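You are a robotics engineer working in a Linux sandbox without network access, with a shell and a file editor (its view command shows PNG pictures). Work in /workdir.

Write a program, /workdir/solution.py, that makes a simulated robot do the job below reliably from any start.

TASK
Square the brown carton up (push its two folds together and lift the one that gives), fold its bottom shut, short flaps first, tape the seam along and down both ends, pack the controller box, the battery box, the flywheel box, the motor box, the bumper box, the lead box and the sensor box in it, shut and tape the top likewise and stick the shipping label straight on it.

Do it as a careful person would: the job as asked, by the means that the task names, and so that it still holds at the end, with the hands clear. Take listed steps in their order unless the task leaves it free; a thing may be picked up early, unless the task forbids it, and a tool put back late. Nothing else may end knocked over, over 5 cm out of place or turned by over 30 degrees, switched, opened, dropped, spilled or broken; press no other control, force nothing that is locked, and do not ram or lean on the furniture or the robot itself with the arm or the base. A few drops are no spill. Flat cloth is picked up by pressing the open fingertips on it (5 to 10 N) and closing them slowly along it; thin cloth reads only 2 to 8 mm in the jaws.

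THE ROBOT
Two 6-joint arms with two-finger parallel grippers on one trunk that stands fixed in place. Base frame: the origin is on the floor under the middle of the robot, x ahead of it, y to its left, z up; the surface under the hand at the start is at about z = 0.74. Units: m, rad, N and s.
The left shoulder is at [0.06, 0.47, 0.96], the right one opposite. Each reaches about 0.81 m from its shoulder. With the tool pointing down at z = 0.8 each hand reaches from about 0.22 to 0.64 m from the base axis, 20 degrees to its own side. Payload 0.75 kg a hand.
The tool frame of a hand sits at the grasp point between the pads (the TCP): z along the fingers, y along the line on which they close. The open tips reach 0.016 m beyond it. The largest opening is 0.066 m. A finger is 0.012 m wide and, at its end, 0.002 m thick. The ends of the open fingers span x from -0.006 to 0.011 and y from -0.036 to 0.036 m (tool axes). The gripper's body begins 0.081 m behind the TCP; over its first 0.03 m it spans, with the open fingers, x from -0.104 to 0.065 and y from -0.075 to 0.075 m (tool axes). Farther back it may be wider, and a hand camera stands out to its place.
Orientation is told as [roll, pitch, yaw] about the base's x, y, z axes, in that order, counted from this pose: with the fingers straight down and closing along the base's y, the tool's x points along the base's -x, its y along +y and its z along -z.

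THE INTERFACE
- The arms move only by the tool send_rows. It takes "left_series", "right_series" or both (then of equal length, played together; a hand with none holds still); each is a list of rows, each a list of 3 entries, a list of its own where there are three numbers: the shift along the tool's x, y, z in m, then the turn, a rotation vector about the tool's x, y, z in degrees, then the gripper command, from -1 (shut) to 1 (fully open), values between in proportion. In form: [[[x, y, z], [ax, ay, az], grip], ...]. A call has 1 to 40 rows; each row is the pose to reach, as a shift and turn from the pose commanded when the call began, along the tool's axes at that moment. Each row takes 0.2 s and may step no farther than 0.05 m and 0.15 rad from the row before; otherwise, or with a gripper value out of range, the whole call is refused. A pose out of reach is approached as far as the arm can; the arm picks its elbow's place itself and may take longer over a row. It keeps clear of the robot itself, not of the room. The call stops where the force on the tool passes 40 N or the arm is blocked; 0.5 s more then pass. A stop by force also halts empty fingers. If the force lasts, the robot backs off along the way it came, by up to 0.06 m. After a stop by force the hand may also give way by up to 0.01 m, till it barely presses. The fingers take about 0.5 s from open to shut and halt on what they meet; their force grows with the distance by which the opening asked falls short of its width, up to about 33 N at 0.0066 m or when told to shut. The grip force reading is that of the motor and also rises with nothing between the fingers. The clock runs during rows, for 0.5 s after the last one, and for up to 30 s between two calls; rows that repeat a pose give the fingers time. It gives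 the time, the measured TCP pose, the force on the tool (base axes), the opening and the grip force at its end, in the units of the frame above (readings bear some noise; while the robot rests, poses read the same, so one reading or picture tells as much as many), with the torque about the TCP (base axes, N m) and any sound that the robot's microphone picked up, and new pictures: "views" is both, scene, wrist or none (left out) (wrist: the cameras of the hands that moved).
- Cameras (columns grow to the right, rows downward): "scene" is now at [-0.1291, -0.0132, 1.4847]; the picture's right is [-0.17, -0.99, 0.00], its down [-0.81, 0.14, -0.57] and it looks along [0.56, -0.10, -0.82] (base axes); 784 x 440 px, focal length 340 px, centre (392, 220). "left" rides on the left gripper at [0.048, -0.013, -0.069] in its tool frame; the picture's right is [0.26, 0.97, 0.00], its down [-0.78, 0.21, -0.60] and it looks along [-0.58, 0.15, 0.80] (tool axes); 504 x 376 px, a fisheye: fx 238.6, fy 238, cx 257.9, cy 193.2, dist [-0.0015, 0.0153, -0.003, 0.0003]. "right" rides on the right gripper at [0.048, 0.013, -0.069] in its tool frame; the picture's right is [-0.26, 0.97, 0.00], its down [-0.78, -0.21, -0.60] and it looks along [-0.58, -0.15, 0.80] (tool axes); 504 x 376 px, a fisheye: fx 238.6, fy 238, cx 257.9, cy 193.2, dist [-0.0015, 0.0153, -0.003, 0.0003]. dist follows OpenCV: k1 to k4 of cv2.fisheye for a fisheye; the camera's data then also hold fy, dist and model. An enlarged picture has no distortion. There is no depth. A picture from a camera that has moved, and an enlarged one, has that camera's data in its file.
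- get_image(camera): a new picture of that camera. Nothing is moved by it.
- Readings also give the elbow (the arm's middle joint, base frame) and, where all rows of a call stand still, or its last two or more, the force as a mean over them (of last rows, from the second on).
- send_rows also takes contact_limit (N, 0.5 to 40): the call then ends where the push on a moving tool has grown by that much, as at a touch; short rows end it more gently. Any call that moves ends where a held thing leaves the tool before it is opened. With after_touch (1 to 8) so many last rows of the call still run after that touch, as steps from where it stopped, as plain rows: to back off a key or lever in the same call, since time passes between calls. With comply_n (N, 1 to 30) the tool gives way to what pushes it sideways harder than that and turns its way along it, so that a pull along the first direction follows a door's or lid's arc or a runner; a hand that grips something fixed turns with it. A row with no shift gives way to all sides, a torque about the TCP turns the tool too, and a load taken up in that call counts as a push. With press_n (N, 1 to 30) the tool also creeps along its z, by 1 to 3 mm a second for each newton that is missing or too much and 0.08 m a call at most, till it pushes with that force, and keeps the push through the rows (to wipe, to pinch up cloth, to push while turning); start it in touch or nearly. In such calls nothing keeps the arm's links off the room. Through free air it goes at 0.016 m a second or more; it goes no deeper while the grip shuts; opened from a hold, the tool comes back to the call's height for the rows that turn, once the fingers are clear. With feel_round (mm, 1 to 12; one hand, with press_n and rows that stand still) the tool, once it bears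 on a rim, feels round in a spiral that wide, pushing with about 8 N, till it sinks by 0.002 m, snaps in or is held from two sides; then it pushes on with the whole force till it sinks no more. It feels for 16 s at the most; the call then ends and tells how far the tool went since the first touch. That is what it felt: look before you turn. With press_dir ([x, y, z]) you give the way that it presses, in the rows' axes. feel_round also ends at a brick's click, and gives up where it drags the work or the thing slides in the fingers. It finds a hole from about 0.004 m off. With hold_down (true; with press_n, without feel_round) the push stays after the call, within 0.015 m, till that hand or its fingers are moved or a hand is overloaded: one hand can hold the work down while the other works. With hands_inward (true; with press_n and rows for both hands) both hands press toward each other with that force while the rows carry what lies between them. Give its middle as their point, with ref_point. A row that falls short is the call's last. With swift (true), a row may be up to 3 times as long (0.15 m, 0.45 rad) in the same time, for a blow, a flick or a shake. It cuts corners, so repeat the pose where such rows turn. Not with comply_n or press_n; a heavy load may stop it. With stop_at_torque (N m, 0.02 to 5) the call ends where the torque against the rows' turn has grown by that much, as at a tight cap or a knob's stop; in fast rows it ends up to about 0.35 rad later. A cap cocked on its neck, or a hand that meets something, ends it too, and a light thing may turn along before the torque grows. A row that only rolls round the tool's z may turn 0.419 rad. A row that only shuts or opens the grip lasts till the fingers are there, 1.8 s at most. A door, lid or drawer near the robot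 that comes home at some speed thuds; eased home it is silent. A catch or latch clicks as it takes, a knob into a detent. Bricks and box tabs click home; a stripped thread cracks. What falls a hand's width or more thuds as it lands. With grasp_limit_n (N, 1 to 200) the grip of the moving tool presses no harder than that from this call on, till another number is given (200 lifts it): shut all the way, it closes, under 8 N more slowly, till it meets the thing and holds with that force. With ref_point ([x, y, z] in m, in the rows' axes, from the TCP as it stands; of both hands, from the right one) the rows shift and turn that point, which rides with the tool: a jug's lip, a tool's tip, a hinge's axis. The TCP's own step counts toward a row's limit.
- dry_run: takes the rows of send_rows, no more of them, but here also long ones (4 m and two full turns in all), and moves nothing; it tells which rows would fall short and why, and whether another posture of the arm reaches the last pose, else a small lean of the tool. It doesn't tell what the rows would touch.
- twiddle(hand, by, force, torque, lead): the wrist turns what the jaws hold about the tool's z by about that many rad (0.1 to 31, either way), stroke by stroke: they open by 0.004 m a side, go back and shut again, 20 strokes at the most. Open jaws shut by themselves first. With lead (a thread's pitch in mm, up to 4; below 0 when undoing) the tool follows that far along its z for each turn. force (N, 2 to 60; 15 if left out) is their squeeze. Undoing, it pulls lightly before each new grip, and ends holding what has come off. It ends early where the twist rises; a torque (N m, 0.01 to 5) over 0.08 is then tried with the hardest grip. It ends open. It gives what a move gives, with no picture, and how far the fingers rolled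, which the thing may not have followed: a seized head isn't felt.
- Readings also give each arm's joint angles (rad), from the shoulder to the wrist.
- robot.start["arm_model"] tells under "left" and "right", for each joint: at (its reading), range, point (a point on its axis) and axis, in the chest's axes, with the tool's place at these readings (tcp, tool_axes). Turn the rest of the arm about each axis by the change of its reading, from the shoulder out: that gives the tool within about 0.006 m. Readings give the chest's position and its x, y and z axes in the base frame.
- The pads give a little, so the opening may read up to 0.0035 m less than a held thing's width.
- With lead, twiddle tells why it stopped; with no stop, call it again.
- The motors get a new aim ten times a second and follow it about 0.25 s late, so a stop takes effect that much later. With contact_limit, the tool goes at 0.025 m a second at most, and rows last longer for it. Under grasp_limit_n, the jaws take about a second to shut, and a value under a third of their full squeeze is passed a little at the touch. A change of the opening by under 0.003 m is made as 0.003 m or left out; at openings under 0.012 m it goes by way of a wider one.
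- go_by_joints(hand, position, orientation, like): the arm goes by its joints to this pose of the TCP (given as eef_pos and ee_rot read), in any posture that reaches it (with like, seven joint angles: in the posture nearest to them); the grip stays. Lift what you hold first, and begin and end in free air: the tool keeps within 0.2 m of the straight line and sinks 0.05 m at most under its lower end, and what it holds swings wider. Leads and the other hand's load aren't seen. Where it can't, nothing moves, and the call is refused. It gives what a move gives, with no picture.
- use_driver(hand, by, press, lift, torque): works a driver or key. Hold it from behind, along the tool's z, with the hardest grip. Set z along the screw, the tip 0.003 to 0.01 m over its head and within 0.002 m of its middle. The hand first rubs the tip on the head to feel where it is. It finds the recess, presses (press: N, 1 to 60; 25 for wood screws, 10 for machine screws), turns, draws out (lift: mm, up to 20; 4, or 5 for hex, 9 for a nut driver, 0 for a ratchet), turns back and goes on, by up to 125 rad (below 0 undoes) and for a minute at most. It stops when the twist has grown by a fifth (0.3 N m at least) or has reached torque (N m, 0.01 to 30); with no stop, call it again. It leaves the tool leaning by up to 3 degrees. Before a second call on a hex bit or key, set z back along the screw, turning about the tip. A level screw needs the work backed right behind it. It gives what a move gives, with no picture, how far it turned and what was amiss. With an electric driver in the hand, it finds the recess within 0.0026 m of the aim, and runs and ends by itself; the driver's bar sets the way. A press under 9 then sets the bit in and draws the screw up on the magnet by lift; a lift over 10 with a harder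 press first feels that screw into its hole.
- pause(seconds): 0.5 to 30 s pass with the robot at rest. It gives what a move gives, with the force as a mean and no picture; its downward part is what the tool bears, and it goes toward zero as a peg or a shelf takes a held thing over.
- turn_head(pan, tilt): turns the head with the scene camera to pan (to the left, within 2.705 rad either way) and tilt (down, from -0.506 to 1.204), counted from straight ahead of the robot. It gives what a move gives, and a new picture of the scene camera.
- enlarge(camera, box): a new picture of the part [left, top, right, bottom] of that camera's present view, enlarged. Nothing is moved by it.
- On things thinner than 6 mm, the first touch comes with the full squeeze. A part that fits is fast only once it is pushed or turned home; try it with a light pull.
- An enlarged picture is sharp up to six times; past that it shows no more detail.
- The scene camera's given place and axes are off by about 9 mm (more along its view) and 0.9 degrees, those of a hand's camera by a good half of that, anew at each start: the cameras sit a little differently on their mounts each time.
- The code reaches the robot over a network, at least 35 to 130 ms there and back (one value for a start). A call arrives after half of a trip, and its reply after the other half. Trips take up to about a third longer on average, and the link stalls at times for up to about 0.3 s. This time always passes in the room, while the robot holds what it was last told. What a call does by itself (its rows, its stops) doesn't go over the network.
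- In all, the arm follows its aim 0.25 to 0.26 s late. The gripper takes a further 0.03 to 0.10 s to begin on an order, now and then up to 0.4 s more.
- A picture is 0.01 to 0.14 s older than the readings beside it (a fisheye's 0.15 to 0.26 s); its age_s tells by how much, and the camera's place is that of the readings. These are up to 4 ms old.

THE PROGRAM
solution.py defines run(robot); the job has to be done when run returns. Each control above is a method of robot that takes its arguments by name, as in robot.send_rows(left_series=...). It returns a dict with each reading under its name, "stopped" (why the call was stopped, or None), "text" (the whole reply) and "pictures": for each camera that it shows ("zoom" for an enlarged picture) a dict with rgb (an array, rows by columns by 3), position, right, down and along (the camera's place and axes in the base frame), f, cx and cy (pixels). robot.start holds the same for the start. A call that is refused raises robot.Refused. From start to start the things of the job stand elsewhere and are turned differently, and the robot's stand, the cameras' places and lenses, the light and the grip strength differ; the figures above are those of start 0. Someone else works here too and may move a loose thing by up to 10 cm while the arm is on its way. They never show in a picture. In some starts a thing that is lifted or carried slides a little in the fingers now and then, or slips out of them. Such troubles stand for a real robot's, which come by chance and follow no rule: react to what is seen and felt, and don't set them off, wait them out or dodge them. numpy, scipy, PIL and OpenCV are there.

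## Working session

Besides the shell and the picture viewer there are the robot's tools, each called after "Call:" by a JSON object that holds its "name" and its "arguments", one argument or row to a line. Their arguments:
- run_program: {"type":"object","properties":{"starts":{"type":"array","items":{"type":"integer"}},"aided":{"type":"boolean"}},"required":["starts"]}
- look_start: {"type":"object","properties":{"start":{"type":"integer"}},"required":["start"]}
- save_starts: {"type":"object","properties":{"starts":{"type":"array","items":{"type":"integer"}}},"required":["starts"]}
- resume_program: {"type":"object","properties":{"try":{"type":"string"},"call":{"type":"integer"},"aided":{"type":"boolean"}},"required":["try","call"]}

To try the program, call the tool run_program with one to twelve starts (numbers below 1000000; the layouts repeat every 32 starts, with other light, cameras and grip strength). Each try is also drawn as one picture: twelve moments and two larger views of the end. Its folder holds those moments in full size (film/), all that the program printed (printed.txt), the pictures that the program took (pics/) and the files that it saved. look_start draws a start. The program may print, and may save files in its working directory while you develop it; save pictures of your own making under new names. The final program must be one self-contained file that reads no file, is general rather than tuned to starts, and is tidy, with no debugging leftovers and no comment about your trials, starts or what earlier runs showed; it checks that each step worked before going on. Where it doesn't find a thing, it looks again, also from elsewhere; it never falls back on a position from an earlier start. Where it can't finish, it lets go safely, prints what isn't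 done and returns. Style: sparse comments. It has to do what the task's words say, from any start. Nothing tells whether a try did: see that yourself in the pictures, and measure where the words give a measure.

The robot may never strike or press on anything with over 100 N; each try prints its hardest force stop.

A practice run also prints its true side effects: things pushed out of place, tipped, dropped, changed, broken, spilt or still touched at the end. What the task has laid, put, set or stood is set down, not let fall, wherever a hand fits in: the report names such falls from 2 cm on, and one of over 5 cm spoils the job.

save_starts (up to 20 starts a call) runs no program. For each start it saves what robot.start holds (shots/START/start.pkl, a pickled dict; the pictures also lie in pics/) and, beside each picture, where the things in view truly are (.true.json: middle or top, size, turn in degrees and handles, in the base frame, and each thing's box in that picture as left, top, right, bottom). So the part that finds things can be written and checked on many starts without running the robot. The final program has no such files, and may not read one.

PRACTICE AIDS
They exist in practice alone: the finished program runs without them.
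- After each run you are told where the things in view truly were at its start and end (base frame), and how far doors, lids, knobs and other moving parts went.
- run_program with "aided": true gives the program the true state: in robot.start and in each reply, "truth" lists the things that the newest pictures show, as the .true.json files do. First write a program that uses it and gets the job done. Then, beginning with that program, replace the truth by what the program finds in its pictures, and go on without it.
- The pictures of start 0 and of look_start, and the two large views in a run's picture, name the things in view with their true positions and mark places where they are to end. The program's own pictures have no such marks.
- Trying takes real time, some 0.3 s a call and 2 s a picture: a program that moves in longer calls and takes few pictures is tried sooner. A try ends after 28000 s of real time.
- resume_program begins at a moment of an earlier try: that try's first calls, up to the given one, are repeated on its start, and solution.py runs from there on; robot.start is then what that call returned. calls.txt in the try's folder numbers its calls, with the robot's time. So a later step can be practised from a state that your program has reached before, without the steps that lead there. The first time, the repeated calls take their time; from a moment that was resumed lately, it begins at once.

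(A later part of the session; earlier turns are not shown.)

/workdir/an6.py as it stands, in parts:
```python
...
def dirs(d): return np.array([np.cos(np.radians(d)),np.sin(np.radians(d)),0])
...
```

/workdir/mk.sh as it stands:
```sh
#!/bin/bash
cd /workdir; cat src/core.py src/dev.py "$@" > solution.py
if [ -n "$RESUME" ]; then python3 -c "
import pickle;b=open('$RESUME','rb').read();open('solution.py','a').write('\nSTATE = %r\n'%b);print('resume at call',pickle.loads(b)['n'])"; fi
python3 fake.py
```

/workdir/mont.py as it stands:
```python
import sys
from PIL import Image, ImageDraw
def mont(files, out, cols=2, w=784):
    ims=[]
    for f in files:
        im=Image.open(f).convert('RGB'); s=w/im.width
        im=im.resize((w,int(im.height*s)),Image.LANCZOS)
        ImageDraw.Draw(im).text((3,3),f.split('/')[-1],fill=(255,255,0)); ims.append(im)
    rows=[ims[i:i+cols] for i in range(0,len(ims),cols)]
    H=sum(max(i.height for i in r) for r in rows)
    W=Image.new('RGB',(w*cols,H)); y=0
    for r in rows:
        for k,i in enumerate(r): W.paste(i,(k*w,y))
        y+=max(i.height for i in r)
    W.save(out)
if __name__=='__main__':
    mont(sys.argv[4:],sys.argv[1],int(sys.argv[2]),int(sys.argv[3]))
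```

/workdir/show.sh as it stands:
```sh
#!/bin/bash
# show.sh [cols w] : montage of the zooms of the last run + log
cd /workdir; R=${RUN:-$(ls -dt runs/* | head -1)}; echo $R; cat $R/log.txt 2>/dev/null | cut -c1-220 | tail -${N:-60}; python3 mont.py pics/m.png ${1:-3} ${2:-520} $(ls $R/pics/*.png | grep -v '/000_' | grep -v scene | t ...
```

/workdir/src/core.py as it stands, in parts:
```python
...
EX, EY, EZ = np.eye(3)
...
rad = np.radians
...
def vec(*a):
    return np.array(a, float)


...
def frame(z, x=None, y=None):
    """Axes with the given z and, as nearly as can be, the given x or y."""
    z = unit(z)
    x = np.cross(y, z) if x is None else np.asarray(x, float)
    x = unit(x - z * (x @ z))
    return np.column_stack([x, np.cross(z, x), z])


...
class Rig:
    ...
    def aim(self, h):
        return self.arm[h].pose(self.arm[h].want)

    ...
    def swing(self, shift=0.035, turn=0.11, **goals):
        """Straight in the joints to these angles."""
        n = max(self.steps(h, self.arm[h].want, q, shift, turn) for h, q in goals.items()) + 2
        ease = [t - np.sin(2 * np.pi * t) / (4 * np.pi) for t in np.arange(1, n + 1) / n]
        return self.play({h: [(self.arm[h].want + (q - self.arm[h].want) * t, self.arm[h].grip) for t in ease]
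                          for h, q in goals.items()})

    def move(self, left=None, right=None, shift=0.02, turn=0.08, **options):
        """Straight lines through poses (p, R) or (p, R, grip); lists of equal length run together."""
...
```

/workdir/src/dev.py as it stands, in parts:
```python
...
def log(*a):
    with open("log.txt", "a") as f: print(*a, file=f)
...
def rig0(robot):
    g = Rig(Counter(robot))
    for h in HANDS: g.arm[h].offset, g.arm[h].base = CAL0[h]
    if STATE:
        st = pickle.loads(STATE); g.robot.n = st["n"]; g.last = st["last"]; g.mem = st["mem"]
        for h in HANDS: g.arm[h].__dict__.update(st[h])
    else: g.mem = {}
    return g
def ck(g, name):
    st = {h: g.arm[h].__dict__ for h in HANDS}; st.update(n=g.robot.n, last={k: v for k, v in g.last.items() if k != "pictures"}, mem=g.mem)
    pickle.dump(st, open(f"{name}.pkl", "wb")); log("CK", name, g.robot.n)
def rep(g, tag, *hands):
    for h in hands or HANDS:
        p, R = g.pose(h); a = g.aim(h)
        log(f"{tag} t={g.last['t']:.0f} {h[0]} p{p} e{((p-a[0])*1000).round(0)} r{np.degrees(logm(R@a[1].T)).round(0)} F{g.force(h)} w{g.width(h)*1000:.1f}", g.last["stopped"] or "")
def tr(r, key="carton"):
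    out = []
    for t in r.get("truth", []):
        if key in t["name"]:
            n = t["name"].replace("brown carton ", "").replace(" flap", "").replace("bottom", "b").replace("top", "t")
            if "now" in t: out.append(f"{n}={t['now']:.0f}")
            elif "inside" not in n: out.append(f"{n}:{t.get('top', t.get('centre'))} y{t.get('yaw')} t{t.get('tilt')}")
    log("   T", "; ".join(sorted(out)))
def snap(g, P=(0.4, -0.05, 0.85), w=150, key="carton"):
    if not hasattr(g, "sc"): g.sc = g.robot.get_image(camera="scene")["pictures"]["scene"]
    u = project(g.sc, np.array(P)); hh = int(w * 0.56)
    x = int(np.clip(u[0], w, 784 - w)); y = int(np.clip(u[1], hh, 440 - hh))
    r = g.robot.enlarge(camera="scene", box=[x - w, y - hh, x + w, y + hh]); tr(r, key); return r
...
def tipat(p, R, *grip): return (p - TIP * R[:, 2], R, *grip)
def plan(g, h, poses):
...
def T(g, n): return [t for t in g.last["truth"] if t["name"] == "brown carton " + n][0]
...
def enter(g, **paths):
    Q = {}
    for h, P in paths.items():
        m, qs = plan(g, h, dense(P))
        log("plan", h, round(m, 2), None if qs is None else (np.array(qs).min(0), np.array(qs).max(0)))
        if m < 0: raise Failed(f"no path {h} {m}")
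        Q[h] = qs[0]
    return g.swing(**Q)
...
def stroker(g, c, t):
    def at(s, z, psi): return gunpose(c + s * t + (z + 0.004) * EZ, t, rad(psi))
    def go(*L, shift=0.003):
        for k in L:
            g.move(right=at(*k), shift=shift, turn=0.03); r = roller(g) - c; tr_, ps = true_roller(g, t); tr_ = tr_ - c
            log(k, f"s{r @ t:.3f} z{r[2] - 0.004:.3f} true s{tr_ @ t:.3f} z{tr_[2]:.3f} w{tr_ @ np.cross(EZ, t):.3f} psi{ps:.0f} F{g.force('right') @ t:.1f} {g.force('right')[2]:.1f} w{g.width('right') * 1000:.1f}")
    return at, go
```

View /workdir/pics/m.png

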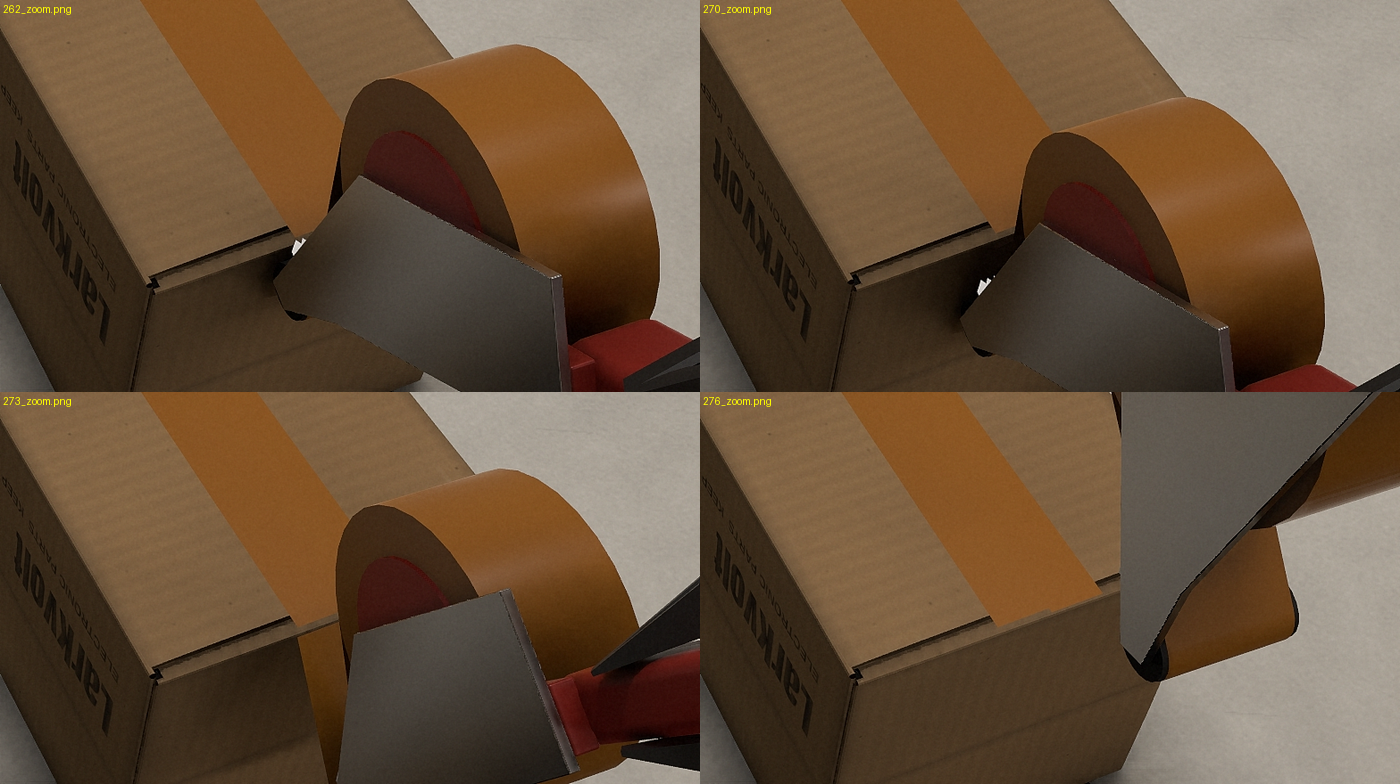

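```bash
cd /workdir; cat > exp/e27.py <<'E'
def run(robot):
    g = rig0(robot); robot = g.robot
    t = dirs(200); c = vec(0.378, -0.129, 0.931)
    at, go = stroker(g, c, t)
    def look(): snap(g, c + 0.0 * t, 90, "tape gun")
    go((-0.07, 0.03, 55), (-0.07, 0.026, 55), (-0.05, 0.022, 55), (-0.03, 0.018, 55), (-0.01, 0.016, 55), (0.01, 0.014, 55)); look()
    go((0.03, 0.012, 55), (0.05, 0.010, 55), (0.07, 0.008, 55), (0.09, 0.006, 55), (0.11, 0.004, 55)); look()
    go((0.11, 0.05, 70), (0.11, 0.15, 70), shift=0.01); p, R = g.aim("right"); g.move(right=(p + vec(0.05, -0.15, 0), R)); look()
E
RESUME=runs/037_start0/ontop.pkl ./mk.sh exp/e27.py
```

```text
resume at call 192
fake ok 14 calls 508 s
```

Call:
{"name": "resume_program", "arguments": {
  "try": "037_start0",
  "call": 192,
  "aided": true
}}

```text
start 0: the program ran to its end; ended at 508 s after 18 calls; force stops 0; side effects: sp gun is still touched; picture: runs/040_start0/film.png
truly, at the start (base frame, m): controller box middle [0.504, 0.351, 0.752], turned -90.0 degrees; brown carton inside top [0.357, -0.026, 0.828], turned -94.0 degrees; battery box middle [0.346, 0.275, 0.756], turned 169.0 degrees; flywheel box middle [0.573, -0.086, 0.75], turned 89.0 degrees; motor box middle [0.469, 0.225, 0.759], turned -131.0 degrees; bumper box middle [0.613, 0.326, 0.754], turned -10.0 degrees; lead box middle [0.589, -0.2, 0.753], turned 131.0 degrees; sensor box middle [0.63, 0.07, 0.751], turned 156.0 degrees; shipping label middle [0.682, -0.331, 0.815], turned -88.0 degrees; brown carton front bottom flap middle [0.308, -0.022, 0.742], turned to 0.0 degrees (shut 90.0, open 0.0); brown carton back bottom flap middle [0.295, -0.191, 0.752], turned to 0.0 degrees (shut 90.0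, open 0.0); brown carton left bottom flap middle [0.315, 0.013, 0.749], turned to 0.0 degrees (shut 90.0, open 0.0); brown carton back wall middle [0.388, -0.199, 0.752], turned to 178.0 degrees (shut 90.0, open 0.0); brown carton left wall middle [0.404, 0.006, 0.749], turned to 2.0 degrees (shut 90.0, open 0.0); brown carton left top flap middle [0.494, -0.001, 0.749], turned to 0.0 degrees (shut 90.0, open 0.0); brown carton front top flap middle [0.495, -0.037, 0.742], turned to 0.0 degrees (shut 90.0, open 0.0)
truly, at the end (base frame, m): brown carton middle [0.351, -0.048, 0.876], turned -160.0 degrees; controller box middle [0.504, 0.351, 0.752], turned -90.0 degrees; brown carton inside top [0.38, -0.13, 0.921], turned -160.0 degrees; battery box middle [0.346, 0.275, 0.756], turned 169.0 degrees; motor box middle [0.469, 0.225, 0.759], turned -131.0 degrees; bumper box middle [0.613, 0.326, 0.754], turned -10.0 degrees; sensor box middle [0.63, 0.07, 0.751], turned 156.0 degrees; shipping label middle [0.682, -0.331, 0.815], turned -88.0 degrees; red tape gun middle [0.331, -0.32, 1.226], turned 24.0 degrees; brown carton front bottom flap middle [0.365, -0.088, 0.936], turned to 78.8 degrees (shut 90.0, open 0.0); brown carton right bottom flap middle [0.305, -0.158, 0.924], turned to 89.3 degrees (shut 90.0, open 0.0); brown carton right wall middle [0.264, -0.172, 0.876], turned to 89.0 degrees (shut 90.0, open 0.0); brown carton front top flap middle [0.351, -0.049, 0.783], turned to 1.1 degrees (shut 90.0, open 0.0); brown carton back bottom flap middle [0.392, -0.173, 0.936], turned to 78.8 degrees (shut 90.0, open 0.0); brown carton left bottom flap middle [0.453, -0.103, 0.924], turned to 89.3 degrees (shut 90.0, open 0.0); brown carton right top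 flap middle [0.264, -0.171, 0.787], turned to 0.1 degrees (shut 90.0, open 0.0)
truly, parts that move: brown carton front bottom flap turns from 90 (shut) to 0 (open) degrees: 0 at the start, 0 to 90.3 on the way, 78.8 at the end; brown carton back bottom flap turns from 90 (shut) to 0 (open) degrees: 0 at the start, 0 to 90.3 on the way, 78.8 at the end; brown carton left bottom flap turns from 90 (shut) to 0 (open) degrees: 0 at the start, 0 to 90 on the way, 89.3 at the end; brown carton back wall turns from 90 (shut) to 0 (open) degrees: 178 at the start, 91 to 178 on the way, 91 at the end; brown carton left wall turns from 90 (shut) to 0 (open) degrees: 2 at the start, 2 to 2 on the way, 2 at the end; brown carton left top flap turns from 90 (shut) to 0 (open) degrees: 0 at the start, 0 to 0 on the way, 0 at the end; brown carton front top flap turns from 90 (shut) to 0 (open) degrees: 0 at the start, 0 to 1.5 on the way, 1.1 at the end; brown carton right bottom flap turns from 90 (shut) to 0 (open) degrees: 90 at the start, 89.3 to 90 on the way, 89.3 at the end
```

```bash
cd /workdir; M=3 ./show.sh 3 600
```

```text
runs/040_start0
(-0.07, 0.03, 55) s-0.068 z0.026 true s-0.073 z0.025 w0.002 psi55 F-3.8 -3.2 w21.6
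(-0.07, 0.026, 55) s-0.070 z0.025 true s-0.076 z0.025 w0.001 psi54 F-3.1 -1.7 w21.6
(-0.05, 0.022, 55) s-0.053 z0.025 true s-0.057 z0.025 w0.001 psi54 F-4.4 0.2 w21.6
(-0.03, 0.018, 55) s-0.035 z0.025 true s-0.041 z0.024 w0.001 psi53 F-4.3 1.0 w21.6
(-0.01, 0.016, 55) s-0.016 z0.025 true s-0.020 z0.024 w0.001 psi53 F-4.2 1.8 w21.6
(0.01, 0.014, 55) s0.005 z0.024 true s-0.002 z0.025 w0.002 psi52 F-2.8 2.8 w21.6
   T red tape gun:[0.342, -0.144, 1.096] y22.0 t91
   #201 send_rows: heard: snap
(0.03, 0.012, 55) s0.022 z0.024 true s0.016 z0.024 w0.001 psi51 F-2.9 4.2 w21.6
(0.05, 0.01, 55) s0.039 z0.024 true s0.031 z0.024 w0.001 psi50 F-2.8 4.1 w21.6
(0.07, 0.008, 55) s0.059 z0.022 true s0.051 z0.023 w0.001 psi50 F-3.1 3.8 w21.7
(0.09, 0.006, 55) s0.079 z0.020 true s0.069 z0.022 w0.001 psi49 F-2.7 5.3 w21.7
(0.11, 0.004, 55) s0.098 z0.019 true s0.087 z0.020 w0.002 psi49 F-3.3 5.9 w21.8
   T red tape gun:[0.251, -0.177, 1.089] y22.0 t91
(0.11, 0.05, 70) s0.111 z0.049 true s0.105 z0.048 w0.004 psi69 F2.7 -6.0 w21.6
(0.11, 0.15, 70) s0.110 z0.151 true s0.106 z0.149 w0.005 psi69 F1.8 -7.1 w21.6
   T red tape gun:[0.331, -0.32, 1.226] y24.0 t92
```

View /workdir/pics/m.png

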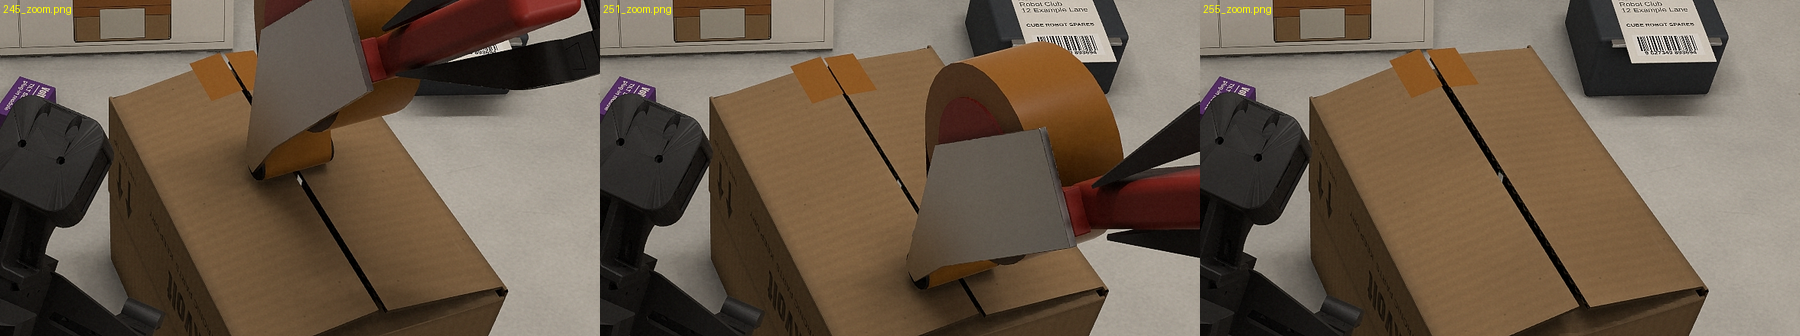

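```bash
cd /workdir; cat > exp/e27.py <<'E'
def run(robot):
    g = rig0(robot); robot = g.robot
    t = dirs(200); c = vec(0.378, -0.129, 0.931)
    at, go = stroker(g, c, t)
    def look(): snap(g, c - 0.08 * t, 70, "tape gun")
    go((-0.11, 0.04, 60), shift=0.01)
    for z in (0.022, 0.018, 0.015, 0.012, 0.010, 0.008, 0.006, 0.004):
        go((-0.11, z, 60), (-0.08, z, 60))
    look()
E
RESUME=runs/031_start0/ready.pkl ./mk.sh exp/e27.py
```

```text
resume at call 187
fake ok 17 calls 513 s
```

Call:
{"name": "resume_program", "arguments": {
  "try": "031_start0",
  "call": 187,
  "aided": true
}}

```text
start 0: the program ran to its end; ended at 512 s after 19 calls; force stops 0; side effects: sp carton back bottom is still touched; sp carton front bottom is still touched; sp gun is still touched; picture: runs/041_start0/film.png
truly, at the start (base frame, m): controller box middle [0.504, 0.351, 0.752], turned -90.0 degrees; brown carton inside top [0.357, -0.026, 0.828], turned -94.0 degrees; battery box middle [0.346, 0.275, 0.756], turned 169.0 degrees; flywheel box middle [0.573, -0.086, 0.75], turned 89.0 degrees; motor box middle [0.469, 0.225, 0.759], turned -131.0 degrees; bumper box middle [0.613, 0.326, 0.754], turned -10.0 degrees; lead box middle [0.589, -0.2, 0.753], turned 131.0 degrees; sensor box middle [0.63, 0.07, 0.751], turned 156.0 degrees; shipping label middle [0.682, -0.331, 0.815], turned -88.0 degrees; brown carton front bottom flap middle [0.308, -0.022, 0.742], turned to 0.0 degrees (shut 90.0, open 0.0); brown carton back bottom flap middle [0.295, -0.191, 0.752], turned to 0.0 degrees (shut 90.0, open 0.0); brown carton left bottom flap middle [0.315, 0.013, 0.749], turned to 0.0 degrees (shut 90.0, open 0.0); brown carton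 back wall middle [0.388, -0.199, 0.752], turned to 178.0 degrees (shut 90.0, open 0.0); brown carton left wall middle [0.404, 0.006, 0.749], turned to 2.0 degrees (shut 90.0, open 0.0); brown carton left top flap middle [0.494, -0.001, 0.749], turned to 0.0 degrees (shut 90.0, open 0.0); brown carton front top flap middle [0.495, -0.037, 0.742], turned to 0.0 degrees (shut 90.0, open 0.0)
truly, at the end (base frame, m): brown carton middle [0.351, -0.048, 0.876], turned -160.0 degrees; controller box middle [0.504, 0.351, 0.752], turned -90.0 degrees; brown carton inside top [0.38, -0.13, 0.921], turned -160.0 degrees; battery box middle [0.346, 0.275, 0.756], turned 169.0 degrees; flywheel box middle [0.576, -0.086, 0.75], turned 84.0 degrees; motor box middle [0.469, 0.225, 0.759], turned -131.0 degrees; bumper box middle [0.613, 0.326, 0.754], turned -10.0 degrees; lead box middle [0.589, -0.2, 0.753], turned 131.0 degrees; sensor box middle [0.63, 0.07, 0.751], turned 156.0 degrees; shipping label middle [0.682, -0.331, 0.815], turned -88.0 degrees; brown carton right bottom flap middle [0.305, -0.157, 0.923], turned to 90.0 degrees (shut 90.0, open 0.0); brown carton front bottom flap middle [0.365, -0.089, 0.927], turned to 90.3 degrees (shut 90.0, open 0.0); brown carton right wall middle [0.264, -0.171, 0.876], turned to 88.9 degrees (shut 90.0, open 0.0); brown carton back bottom flap middle [0.392, -0.172, 0.927], turned to 90.3 degrees (shut 90.0, open 0.0); red tape gun middle [0.437, -0.108, 1.087], turned 22.0 degrees; brown carton back wall middle [0.407, -0.213, 0.876], turned to 91.1 degrees (shut 90.0, open 0.0)
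truly, parts that move: brown carton front bottom flap turns from 90 (shut) to 0 (open) degrees: 0 at the start, 0 to 90.3 on the way, 90.3 at the end; brown carton back bottom flap turns from 90 (shut) to 0 (open) degrees: 0 at the start, 0 to 90.3 on the way, 90.3 at the end; brown carton left bottom flap turns from 90 (shut) to 0 (open) degrees: 0 at the start, 0 to 0 on the way, 0 at the end; brown carton back wall turns from 90 (shut) to 0 (open) degrees: 178 at the start, 91 to 178 on the way, 91.1 at the end; brown carton left wall turns from 90 (shut) to 0 (open) degrees: 2 at the start, 2 to 2 on the way, 2 at the end; brown carton left top flap turns from 90 (shut) to 0 (open) degrees: 0 at the start, 0 to 0 on the way, 0 at the end; brown carton front top flap turns from 90 (shut) to 0 (open) degrees: 0 at the start, 0 to 0 on the way, 0 at the end; brown carton right bottom flap turns from 90 (shut) to 0 (open) degrees: 90 at the start, 90 to 90 on the way, 90 at the end
```

```bash
cd /workdir; M=1 ./show.sh 1 600
```

```text
runs/041_start0
(-0.11, 0.04, 60) s-0.110 z0.033 true s-0.109 z0.031 w0.004 psi62 F-5.1 -3.3 w21.6
(-0.11, 0.022, 60) s-0.109 z0.017 true s-0.109 z0.016 w0.001 psi61 F-4.8 -1.8 w21.6
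(-0.08, 0.022, 60) s-0.078 z0.016 true s-0.079 z0.015 w0.002 psi61 F-6.4 -2.0 w21.6
(-0.11, 0.018, 60) s-0.109 z0.019 true s-0.109 z0.016 w0.002 psi61 F3.7 -5.7 w21.6
   #192 send_rows: heard: rip
(-0.08, 0.018, 60) s-0.080 z0.015 true s-0.079 z0.013 w0.002 psi61 F-4.7 -1.5 w21.6
(-0.11, 0.015, 60) s-0.108 z0.015 true s-0.108 z0.014 w0.002 psi61 F3.6 -5.1 w21.6
(-0.08, 0.015, 60) s-0.081 z0.015 true s-0.080 z0.012 w0.002 psi61 F-3.3 -1.2 w21.6
(-0.11, 0.012, 60) s-0.109 z0.014 true s-0.109 z0.012 w0.002 psi61 F3.3 -4.6 w21.6
(-0.08, 0.012, 60) s-0.082 z0.015 true s-0.082 z0.012 w0.001 psi60 F-5.1 -1.0 w21.6
(-0.11, 0.01, 60) s-0.111 z0.015 true s-0.109 z0.012 w0.002 psi61 F4.1 -2.7 w21.6
(-0.08, 0.01, 60) s-0.083 z0.015 true s-0.083 z0.013 w0.001 psi60 F-5.0 0.1 w21.6
(-0.11, 0.008, 60) s-0.111 z0.014 true s-0.110 z0.012 w0.002 psi60 F4.1 -2.8 w21.6
   #200 send_rows: heard: rip
(-0.08, 0.008, 60) s-0.085 z0.015 true s-0.086 z0.013 w0.001 psi59 F-4.2 0.3 w21.6
   #201 send_rows: heard: rip
(-0.11, 0.006, 60) s-0.111 z0.013 true s-0.111 z0.012 w0.002 psi60 F4.0 -1.1 w21.6
   #202 send_rows: heard: rip
(-0.08, 0.006, 60) s-0.085 z0.013 true s-0.086 z0.012 w0.001 psi59 F-4.4 1.3 w21.6
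   #203 send_rows: heard: rip
(-0.11, 0.004, 60) s-0.114 z0.013 true s-0.113 z0.012 w0.001 psi59 F3.3 -2.1 w21.6
   #204 send_rows: heard: rip
(-0.08, 0.004, 60) s-0.086 z0.013 true s-0.089 z0.012 w0.001 psi58 F-4.7 1.7 w21.6
   T red tape gun:[0.437, -0.108, 1.087] y22.0 t91
```

```bash
cd /workdir; cat > exp/e28.py <<'E'
def run(robot):
    g = rig0(robot); robot = g.robot
    t = dirs(201); c = vec(0.376, -0.129, 0.931)
    at, go = stroker(g, c, t)
    def look(): snap(g, c + 0.12 * t - 0.0 * EZ, 90, "brown carton wall")
    go((0.12, 0.005, 46), (0.135, 0.005, 46), shift=0.01); go((0.17, 0.03, 50), (0.19, 0.1, 70), shift=0.01)
    at, go = stroker(g, c, -t)
    enter(g, right=[at(-0.19, 0.04, 140), at(-0.16, -0.04, 140), at(-0.11, -0.04, 140)])
    go((-0.16, -0.04, 140), shift=0.01); look(); ck(g, "rev")
    go((-0.14, -0.04, 140), (-0.13, -0.04, 140), (-0.12, -0.04, 140), (-0.11, -0.04, 140), (-0.10, -0.04, 140), (-0.10, -0.025, 140), (-0.10, -0.01, 140)); look(); rep(g, "x", "left"); tr(g.last)
    go((-0.17, -0.01, 140), (-0.22, 0.05, 140), shift=0.01); look()
E
RESUME=runs/039_start0/stop.pkl ./mk.sh exp/e28.py
```

```text
resume at call 204
Traceback (most recent call last):
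  File "/workdir/fake.py", line 31, in <module>
    try: S['run'](r); print('fake ok',r.n,'calls',round(r.now['t']),'s')
         ~~~~~~~~^^^
  File "<string>", line 448, in run
  File "<string>", line 407, in enter
Failed: no path right -0.09837119041916198
```

Call:
{"name": "resume_program", "arguments": {
  "try": "039_start0",
  "call": 204,
  "aided": true
}}

```text
start 0: the program crashed; ended at 513 s after 4 calls; force stops 0; side effects: sp carton is still touched; sp gun is still touched; picture: runs/042_start0/film.png
truly, at the start (base frame, m): controller box middle [0.504, 0.351, 0.752], turned -90.0 degrees; brown carton inside top [0.357, -0.026, 0.828], turned -94.0 degrees; battery box middle [0.346, 0.275, 0.756], turned 169.0 degrees; flywheel box middle [0.573, -0.086, 0.75], turned 89.0 degrees; motor box middle [0.469, 0.225, 0.759], turned -131.0 degrees; bumper box middle [0.613, 0.326, 0.754], turned -10.0 degrees; lead box middle [0.589, -0.2, 0.753], turned 131.0 degrees; sensor box middle [0.63, 0.07, 0.751], turned 156.0 degrees; shipping label middle [0.682, -0.331, 0.815], turned -88.0 degrees; brown carton front bottom flap middle [0.308, -0.022, 0.742], turned to 0.0 degrees (shut 90.0, open 0.0); brown carton back bottom flap middle [0.295, -0.191, 0.752], turned to 0.0 degrees (shut 90.0, open 0.0); brown carton left bottom flap middle [0.315, 0.013, 0.749], turned to 0.0 degrees (shut 90.0, open 0.0); brown carton back wall middle [0.388, -0.199, 0.752], turned to 178.0 degrees (shut 90.0, open 0.0); brown carton left wall middle [0.404, 0.006, 0.749], turned to 2.0 degrees (shut 90.0, open 0.0); brown carton left top flap middle [0.494, -0.001, 0.749], turned to 0.0 degrees (shut 90.0, open 0.0); brown carton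 front top flap middle [0.495, -0.037, 0.742], turned to 0.0 degrees (shut 90.0, open 0.0)
truly, at the end (base frame, m): brown carton middle [0.341, -0.048, 0.876], turned -158.0 degrees; controller box middle [0.504, 0.351, 0.752], turned -90.0 degrees; brown carton inside top [0.373, -0.129, 0.921], turned -158.0 degrees; battery box middle [0.346, 0.275, 0.756], turned 169.0 degrees; motor box middle [0.469, 0.225, 0.759], turned -131.0 degrees; bumper box middle [0.613, 0.326, 0.754], turned -10.0 degrees; sensor box middle [0.63, 0.07, 0.751], turned 156.0 degrees; shipping label middle [0.682, -0.331, 0.815], turned -88.0 degrees; red tape gun middle [0.204, -0.199, 1.176], turned 23.0 degrees; brown carton front bottom flap middle [0.357, -0.089, 0.927], turned to 89.9 degrees (shut 90.0, open 0.0); brown carton back bottom flap middle [0.387, -0.171, 0.927], turned to 90.1 degrees (shut 90.0, open 0.0); brown carton back wall middle [0.403, -0.211, 0.876], turned to 90.7 degrees (shut 90.0, open 0.0); brown carton front top flap middle [0.342, -0.049, 0.783], turned to 1.1 degrees (shut 90.0, open 0.0); brown carton right bottom flap middle [0.299, -0.159, 0.923], turned to 89.8 degrees (shut 90.0, open 0.0); brown carton right wall middle [0.259, -0.174, 0.876], turned to 89.3 degrees (shut 90.0, open 0.0); brown carton right top flap middle [0.259, -0.174, 0.787], turned to 0.1 degrees (shut 90.0, open 0.0)
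truly, parts that move: brown carton front bottom flap turns from 90 (shut) to 0 (open) degrees: 0 at the start, 0 to 89.9 on the way, 89.9 at the end; brown carton back bottom flap turns from 90 (shut) to 0 (open) degrees: 0 at the start, 0 to 90.1 on the way, 90.1 at the end; brown carton left bottom flap turns from 90 (shut) to 0 (open) degrees: 0 at the start, 0 to 0 on the way, 0 at the end; brown carton back wall turns from 90 (shut) to 0 (open) degrees: 178 at the start, 90.7 to 178 on the way, 90.7 at the end; brown carton left wall turns from 90 (shut) to 0 (open) degrees: 2 at the start, 2 to 2 on the way, 2 at the end; brown carton left top flap turns from 90 (shut) to 0 (open) degrees: 0 at the start, 0 to 0 on the way, 0 at the end; brown carton front top flap turns from 90 (shut) to 0 (open) degrees: 0 at the start, 0 to 1.1 on the way, 1.1 at the end; brown carton right bottom flap turns from 90 (shut) to 0 (open) degrees: 89.9 at the start, 89.8 to 89.9 on the way, 89.8 at the end
Traceback (most recent call last):
  File "solution.py", line 448, in run
    enter(g, right=[at(-0.19, 0.04, 140), at(-0.16, -0.04, 140), at(-0.11, -0.04, 140)])
    ~~~~~^^^^^^^^^^^^^^^^^^^^^^^^^^^^^^^^^^^^^^^^^^^^^^^^^^^^^^^^^^^^^^^^^^^^^^^^^^^^^^^
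  File "solution.py", line 407, in enter
    if m < 0: raise Failed(f"no path {h} {m}")
              ^^^^^^^^^^^^^^^^^^^^^^^^^^^^^^^^
<run_path>.Failed: no path right -0.09837119041916198
```

```bash
cd /workdir; M=3 ./show.sh 3 600
```

```text
runs/042_start0
   #205 send_rows: heard: rip
(0.12, 0.005, 46) s0.115 z0.010 true s0.110 z0.010 w0.002 psi44 F-2.5 1.9 w21.6
(0.135, 0.005, 46) s0.131 z0.010 true s0.124 z0.011 w0.002 psi43 F-1.7 2.0 w21.6
(0.17, 0.03, 50) s0.172 z0.027 true s0.166 z0.026 w0.001 psi50 F-1.5 -6.8 w21.6
   #208 send_rows: heard: snap
(0.19, 0.1, 70) s0.191 z0.101 true s0.191 z0.099 w0.004 psi70 F1.7 -6.8 w21.6
plan right -0.1 (array([ 1.807,  0.088,  1.85 , -0.621,  1.981,  0.474]), array([ 2.026,  0.217,  1.985, -0.493,  2.297,  0.579]))ls: cannot access 'runs/042_start0/pics/*.png': No such file or directory
Traceback (most recent call last):
AttributeError: '_idat' object has no attribute 'fileno'

During handling of the above exception, another exception occurred:

Traceback (most recent call last):
  File "/workdir/mont.py", line 17, in <module>
    mont(sys.argv[4:],sys.argv[1],int(sys.argv[2]),int(sys.argv[3]))
    ~~~~^^^^^^^^^^^^^^^^^^^^^^^^^^^^^^^^^^^^^^^^^^^^^^^^^^^^^^^^^^^^
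  File "/workdir/mont.py", line 15, in mont
    W.save(out)
    ~~~~~~^^^^^
ValueError: cannot write empty image
```

View /workdir/pics/m.png

```bash
cd /workdir; python3 - <<'E'
s=open('exp/e28.py').read()
s=s.replace('''    enter(g, right=[at(-0.19, 0.04, 140), at(-0.16, -0.04, 140), at(-0.11, -0.04, 140)])
''','''    m, Q = plan(g, "right", [at(-0.175, -0.03, 140)]); log(m, Q)
    g.swing(right=Q[0] + vec(0.1, -0.3, 0, 0, 0, 0)); g.swing(right=Q[0])
''').replace("go((-0.17, -0.01, 140), (-0.22, 0.05, 140), shift=0.01)", "go((-0.17, -0.02, 140), shift=0.01); g.swing(right=Q[0] + vec(0.1, -0.3, 0, 0, 0, 0))")
open('exp/e28.py','w').write(s)
E
RESUME=runs/039_start0/stop.pkl ./mk.sh exp/e28.py
```

```text
resume at call 204
fake ok 16 calls 539 s
```

Call:
{"name": "resume_program", "arguments": {
  "try": "039_start0",
  "call": 204,
  "aided": true
}}

```text
start 0: the program ran to its end; ended at 539 s after 20 calls; force stops 0; side effects: sp gun is still touched; sp carton left is still touched; picture: runs/043_start0/film.png
truly, at the start (base frame, m): controller box middle [0.504, 0.351, 0.752], turned -90.0 degrees; brown carton inside top [0.357, -0.026, 0.828], turned -94.0 degrees; battery box middle [0.346, 0.275, 0.756], turned 169.0 degrees; flywheel box middle [0.573, -0.086, 0.75], turned 89.0 degrees; motor box middle [0.469, 0.225, 0.759], turned -131.0 degrees; bumper box middle [0.613, 0.326, 0.754], turned -10.0 degrees; lead box middle [0.589, -0.2, 0.753], turned 131.0 degrees; sensor box middle [0.63, 0.07, 0.751], turned 156.0 degrees; shipping label middle [0.682, -0.331, 0.815], turned -88.0 degrees; brown carton front bottom flap middle [0.308, -0.022, 0.742], turned to 0.0 degrees (shut 90.0, open 0.0); brown carton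 back bottom flap middle [0.295, -0.191, 0.752], turned to 0.0 degrees (shut 90.0, open 0.0); brown carton left bottom flap middle [0.315, 0.013, 0.749], turned to 0.0 degrees (shut 90.0, open 0.0); brown carton back wall middle [0.388, -0.199, 0.752], turned to 178.0 degrees (shut 90.0, open 0.0); brown carton left wall middle [0.404, 0.006, 0.749], turned to 2.0 degrees (shut 90.0, open 0.0); brown carton left top flap middle [0.494, -0.001, 0.749], turned to 0.0 degrees (shut 90.0, open 0.0); brown carton front top flap middle [0.495, -0.037, 0.742], turned to 0.0 degrees (shut 90.0, open 0.0)
truly, at the end (base frame, m): brown carton middle [0.344, -0.05, 0.876], turned -157.0 degrees; controller box middle [0.504, 0.351, 0.752], turned -90.0 degrees; brown carton inside top [0.378, -0.129, 0.921], turned -157.0 degrees; battery box middle [0.346, 0.275, 0.756], turned 169.0 degrees; motor box middle [0.469, 0.225, 0.759], turned -131.0 degrees; bumper box middle [0.613, 0.326, 0.754], turned -10.0 degrees; sensor box middle [0.63, 0.07, 0.751], turned 156.0 degrees; shipping label middle [0.682, -0.331, 0.815], turned -88.0 degrees; red tape gun middle [0.064, -0.246, 0.996], turned 28.0 degrees; brown carton back bottom flap middle [0.393, -0.171, 0.927], turned to 89.9 degrees (shut 90.0, open 0.0); brown carton front bottom flap middle [0.361, -0.089, 0.927], turned to 89.7 degrees (shut 90.0, open 0.0); brown carton back wall middle [0.41, -0.21, 0.876], turned to 90.7 degrees (shut 90.0, open 0.0); brown carton right bottom flap middle [0.305, -0.161, 0.923], turned to 89.7 degrees (shut 90.0, open 0.0); brown carton front top flap middle [0.344, -0.05, 0.783], turned to 0.9 degrees (shut 90.0, open 0.0); brown carton right wall middle [0.265, -0.178, 0.876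], turned to 89.3 degrees (shut 90.0, open 0.0); brown carton right top flap middle [0.265, -0.178, 0.787], turned to 0.1 degrees (shut 90.0, open 0.0)
truly, parts that move: brown carton front bottom flap turns from 90 (shut) to 0 (open) degrees: 0 at the start, 0 to 89.9 on the way, 89.7 at the end; brown carton back bottom flap turns from 90 (shut) to 0 (open) degrees: 0 at the start, 0 to 90.1 on the way, 89.9 at the end; brown carton left bottom flap turns from 90 (shut) to 0 (open) degrees: 0 at the start, 0 to 0 on the way, 0 at the end; brown carton back wall turns from 90 (shut) to 0 (open) degrees: 178 at the start, 90.7 to 178 on the way, 90.7 at the end; brown carton left wall turns from 90 (shut) to 0 (open) degrees: 2 at the start, 2 to 2 on the way, 2 at the end; brown carton left top flap turns from 90 (shut) to 0 (open) degrees: 0 at the start, 0 to 0 on the way, 0 at the end; brown carton front top flap turns from 90 (shut) to 0 (open) degrees: 0 at the start, 0 to 1.1 on the way, 0.9 at the end; brown carton right bottom flap turns from 90 (shut) to 0 (open) degrees: 89.9 at the start, 89.7 to 89.9 on the way, 89.7 at the end
```

```bash
cd /workdir; M=3 ./show.sh 3 600
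```

```text
runs/043_start0
   #205 send_rows: heard: rip
(0.12, 0.005, 46) s0.115 z0.010 true s0.110 z0.010 w0.002 psi44 F-2.5 1.9 w21.6
(0.135, 0.005, 46) s0.131 z0.010 true s0.124 z0.011 w0.002 psi43 F-1.7 2.0 w21.6
(0.17, 0.03, 50) s0.171 z0.027 true s0.165 z0.026 w0.001 psi50 F-1.5 -6.8 w21.6
   #208 send_rows: heard: snap
(0.19, 0.1, 70) s0.190 z0.101 true s0.191 z0.099 w0.004 psi70 F1.7 -6.8 w21.6
0.1165535619206679 [array([ 1.985,  0.192,  1.971, -0.466,  2.082,  0.595])]
(-0.16, -0.04, 140) s-0.165 z-0.043 true s-0.160 z-0.042 w0.007 psi139 F0.7 -3.3 w21.6
   T 
CK rev 213
(-0.14, -0.04, 140) s-0.145 z-0.044 true s-0.142 z-0.046 w0.006 psi138 F-1.8 -4.0 w21.6
(-0.13, -0.04, 140) s-0.139 z-0.047 true s-0.136 z-0.050 w0.005 psi137 F-4.3 -3.2 w21.6
(-0.12, -0.04, 140) s-0.132 z-0.050 true s-0.132 z-0.057 w0.007 psi135 F-6.4 -4.0 w21.8
(-0.11, -0.04, 140) s-0.123 z-0.050 true s-0.130 z-0.068 w0.008 psi131 F-7.8 -3.3 w22.7
(-0.1, -0.04, 140) s-0.113 z-0.051 true s-0.128 z-0.079 w0.008 psi128 F-5.4 -3.1 w23.5
(-0.1, -0.025, 140) s-0.112 z-0.037 true s-0.127 z-0.066 w0.007 psi128 F-6.0 -6.5 w23.7
(-0.1, -0.01, 140) s-0.112 z-0.022 true s-0.128 z-0.052 w0.007 psi127 F-4.5 -7.2 w23.7
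   T 
x t=535 l p[ 0.51  -0.075  0.924] e[ 8.  5. 16.] r[-2. -1.  0.] F[ 5.6  0.4 -1. ] w0.0 
   T back b=90; back wall=91; brown carton:[0.35, -0.045, 0.878] y-157.0 t90; front b=90; front t=1; right b=90; right wall=89
(-0.17, -0.02, 140) s-0.175 z-0.024 true s-0.183 z-0.048 w0.005 psi132 F0.8 -3.5 w22.7
   T 
```

View /workdir/pics/m.png

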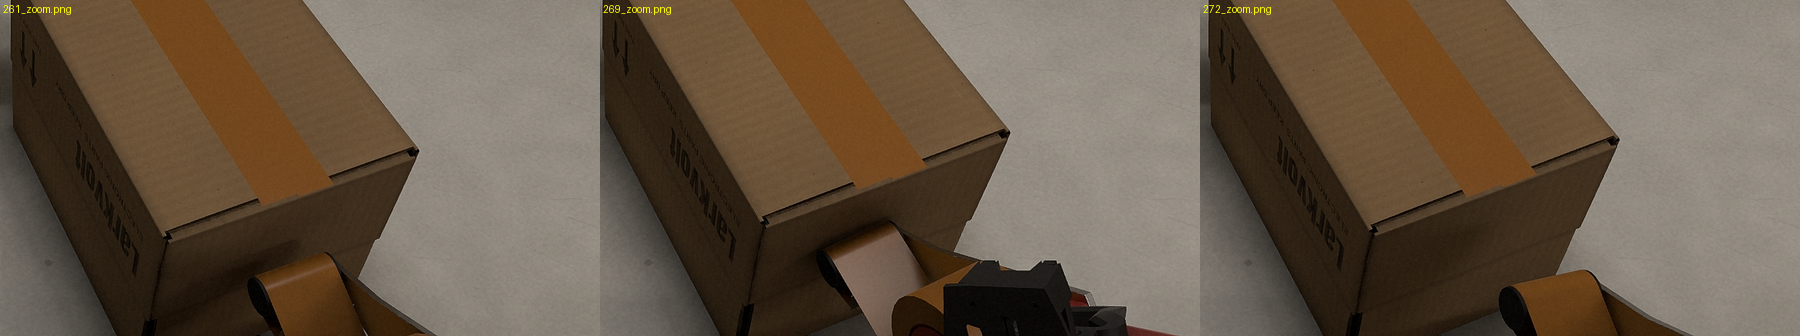

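```bash
cd /workdir; cat > exp/e28.py <<'E'
def run(robot):
    g = rig0(robot); robot = g.robot
    t = dirs(202); c = vec(0.376, -0.129, 0.931)
    def look(): snap(g, c + 0.12 * t - 0.0 * EZ, 90, "brown carton wall")
    at, go = stroker(g, c, -t)
    go((-0.16, -0.03, 165), shift=0.01)
    go(*[(s, -0.03, 165) for s in (-0.14, -0.135, -0.13, -0.125, -0.12)]); look()
    go((-0.12, -0.02, 165), (-0.12, -0.01, 165), (-0.12, -0.03, 165), (-0.12, -0.05, 165)); look(); rep(g, "x", "left"); tr(g.last)
    go((-0.17, -0.05, 160), shift=0.01); look()
E
RESUME=runs/043_start0/rev.pkl ./mk.sh exp/e28.py
```

```text
resume at call 213
fake ok 11 calls 542 s
```

Call:
{"name": "resume_program", "arguments": {
  "try": "043_start0",
  "call": 213,
  "aided": true
}}

```text
start 0: the program ran to its end; ended at 542 s after 15 calls; force stops 0; side effects: sp gun is still touched; sp carton left is still touched; picture: runs/044_start0/film.png
truly, at the start (base frame, m): controller box middle [0.504, 0.351, 0.752], turned -90.0 degrees; brown carton inside top [0.357, -0.026, 0.828], turned -94.0 degrees; battery box middle [0.346, 0.275, 0.756], turned 169.0 degrees; flywheel box middle [0.573, -0.086, 0.75], turned 89.0 degrees; motor box middle [0.469, 0.225, 0.759], turned -131.0 degrees; bumper box middle [0.613, 0.326, 0.754], turned -10.0 degrees; lead box middle [0.589, -0.2, 0.753], turned 131.0 degrees; sensor box middle [0.63, 0.07, 0.751], turned 156.0 degrees; shipping label middle [0.682, -0.331, 0.815], turned -88.0 degrees; brown carton front bottom flap middle [0.308, -0.022, 0.742], turned to 0.0 degrees (shut 90.0, open 0.0); brown carton back bottom flap middle [0.295, -0.191, 0.752], turned to 0.0 degrees (shut 90.0, open 0.0); brown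 carton left bottom flap middle [0.315, 0.013, 0.749], turned to 0.0 degrees (shut 90.0, open 0.0); brown carton back wall middle [0.388, -0.199, 0.752], turned to 178.0 degrees (shut 90.0, open 0.0); brown carton left wall middle [0.404, 0.006, 0.749], turned to 2.0 degrees (shut 90.0, open 0.0); brown carton left top flap middle [0.494, -0.001, 0.749], turned to 0.0 degrees (shut 90.0, open 0.0); brown carton front top flap middle [0.495, -0.037, 0.742], turned to 0.0 degrees (shut 90.0, open 0.0)
truly, at the end (base frame, m): brown carton middle [0.345, -0.047, 0.876], turned -158.0 degrees; controller box middle [0.504, 0.351, 0.752], turned -90.0 degrees; brown carton inside top [0.377, -0.128, 0.921], turned -158.0 degrees; battery box middle [0.346, 0.275, 0.756], turned 169.0 degrees; motor box middle [0.469, 0.225, 0.759], turned -131.0 degrees; bumper box middle [0.613, 0.326, 0.754], turned -10.0 degrees; sensor box middle [0.63, 0.07, 0.751], turned 156.0 degrees; shipping label middle [0.682, -0.331, 0.815], turned -88.0 degrees; red tape gun middle [0.082, -0.226, 0.9], turned 31.0 degrees; brown carton back bottom flap middle [0.392, -0.169, 0.927], turned to 89.9 degrees (shut 90.0, open 0.0); brown carton front bottom flap middle [0.361, -0.087, 0.927], turned to 89.7 degrees (shut 90.0, open 0.0); brown carton back wall middle [0.408, -0.209, 0.876], turned to 90.7 degrees (shut 90.0, open 0.0); brown carton right bottom flap middle [0.304, -0.158, 0.923], turned to 89.7 degrees (shut 90.0, open 0.0); brown carton front top flap middle [0.345, -0.048, 0.783], turned to 1.0 degrees (shut 90.0, open 0.0); brown carton right wall middle [0.264, -0.174, 0.876], turned to 89.3 degrees (shut 90.0, open 0.0); brown carton right top flap middle [0.264, -0.174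, 0.787], turned to 0.1 degrees (shut 90.0, open 0.0)
truly, parts that move: brown carton front bottom flap turns from 90 (shut) to 0 (open) degrees: 0 at the start, 0 to 89.9 on the way, 89.7 at the end; brown carton back bottom flap turns from 90 (shut) to 0 (open) degrees: 0 at the start, 0 to 90.1 on the way, 89.9 at the end; brown carton left bottom flap turns from 90 (shut) to 0 (open) degrees: 0 at the start, 0 to 0 on the way, 0 at the end; brown carton back wall turns from 90 (shut) to 0 (open) degrees: 178 at the start, 90.7 to 178 on the way, 90.7 at the end; brown carton left wall turns from 90 (shut) to 0 (open) degrees: 2 at the start, 2 to 2 on the way, 2 at the end; brown carton left top flap turns from 90 (shut) to 0 (open) degrees: 0 at the start, 0 to 0 on the way, 0 at the end; brown carton front top flap turns from 90 (shut) to 0 (open) degrees: 0 at the start, 0 to 1.1 on the way, 1 at the end; brown carton right bottom flap turns from 90 (shut) to 0 (open) degrees: 89.9 at the start, 89.7 to 89.9 on the way, 89.7 at the end
```

```bash
cd /workdir; M=3 ./show.sh 3 600
```

```text
runs/044_start0
(-0.16, -0.03, 165) s-0.169 z-0.014 true s-0.167 z-0.006 w0.008 psi168 F-17.1 27.1 w21.8
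(-0.14, -0.03, 165) s-0.147 z-0.014 true s-0.145 z-0.002 w0.011 psi170 F-15.2 19.6 w22.0
(-0.135, -0.03, 165) s-0.144 z-0.014 true s-0.142 z-0.002 w0.010 psi170 F-18.2 20.3 w22.1
(-0.13, -0.03, 165) s-0.139 z-0.015 true s-0.138 z-0.004 w0.011 psi169 F-19.3 19.3 w22.1
(-0.125, -0.03, 165) s-0.136 z-0.016 true s-0.134 z-0.004 w0.011 psi169 F-20.0 19.5 w22.1
(-0.12, -0.03, 165) s-0.131 z-0.016 true s-0.130 z-0.004 w0.011 psi169 F-22.2 19.4 w22.1
   T 
(-0.12, -0.02, 165) s-0.127 z-0.014 true s-0.126 z-0.005 w0.012 psi167 F-14.0 6.7 w21.8
(-0.12, -0.01, 165) s-0.125 z-0.013 true s-0.124 z-0.006 w0.013 psi166 F-7.5 -4.3 w21.7
(-0.12, -0.03, 165) s-0.128 z-0.014 true s-0.129 z-0.006 w0.011 psi168 F-20.3 25.5 w21.7
(-0.12, -0.05, 165) s-0.127 z-0.026 true s-0.133 z0.017 w0.013 psi180 F-17.3 28.0 w24.6
   T 
x t=540 l p[ 0.504 -0.08   0.926] e[ 2. -0. 17.] r[-2. -1. -0.] F[ 2.  -1.6 -0.5] w0.0 
   T back b=90; back wall=91; brown carton:[0.345, -0.047, 0.876] y-158.0 t90; front b=90; front t=1; right b=90; right wall=89
(-0.17, -0.05, 160) s-0.167 z-0.036 true s-0.170 z0.015 w0.020 psi176 F4.8 0.5 w25.2
   T 
```

View /workdir/pics/m.png

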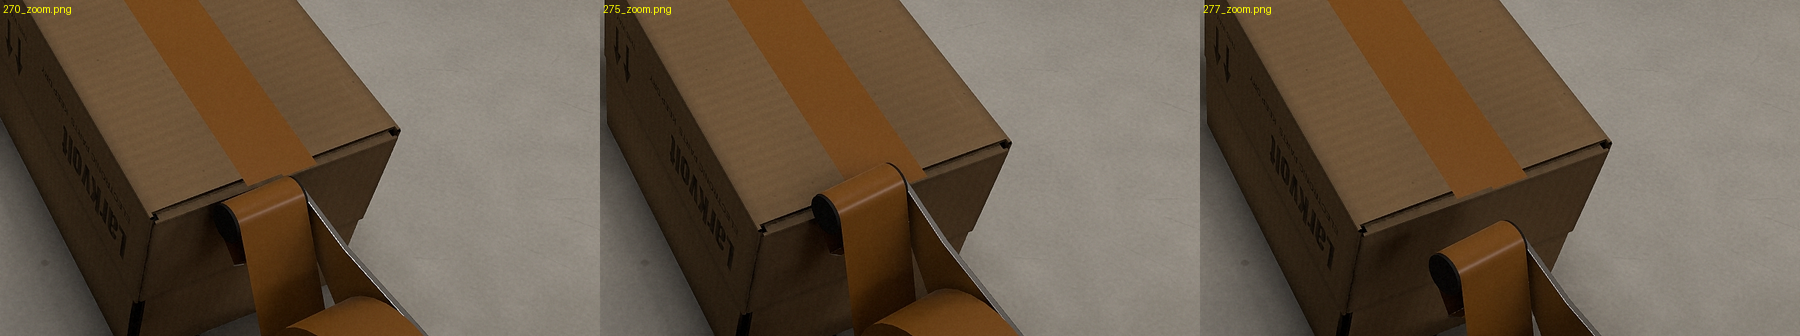

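```bash
cd /workdir; cat > exp/e28.py <<'E'
def run(robot):
    g = rig0(robot); robot = g.robot
    t = dirs(202); c = vec(0.376, -0.129, 0.931)
    o = dirs(120)
    def stop(s, z): return tipat(c + s * t + z * EZ - 0.0 * o, frame(-EZ * np.cos(rad(65)) - o * np.sin(rad(65)) + 0.15 * t, x=o), -1)
    g.move(left=stop(-0.225, -0.03), shift=0.01)
    at, go = stroker(g, c, -t)
    go((-0.14, -0.06, 140), (-0.05, -0.06, 140), (-0.07, -0.05, 150), shift=0.005); tr(g.last)
    k = T(g, "inside"); c = vec(*k["top"][:2], 0.931); t = dirs(k["yaw"]); log(k)
    def look(): snap(g, c + 0.12 * t - 0.0 * EZ, 90, "brown carton wall")
    at, go = stroker(g, c, -t)
    go((-0.16, -0.025, 165), shift=0.01); ck(g, "rev")
    go(*[(s, -0.025, 165) for s in (-0.14, -0.135, -0.13, -0.125, -0.12, -0.115, -0.11)]); look(); rep(g, "x", "left")
    go((-0.11, -0.015, 165), (-0.11, -0.005, 165), (-0.11, -0.025, 165), (-0.11, -0.045, 165)); look(); rep(g, "x", "left"); tr(g.last)
    go((-0.17, -0.045, 160), shift=0.01); look()
E
RESUME=runs/043_start0/rev.pkl ./mk.sh exp/e28.py
```

```text
resume at call 213
fake ok 17 calls 554 s
```

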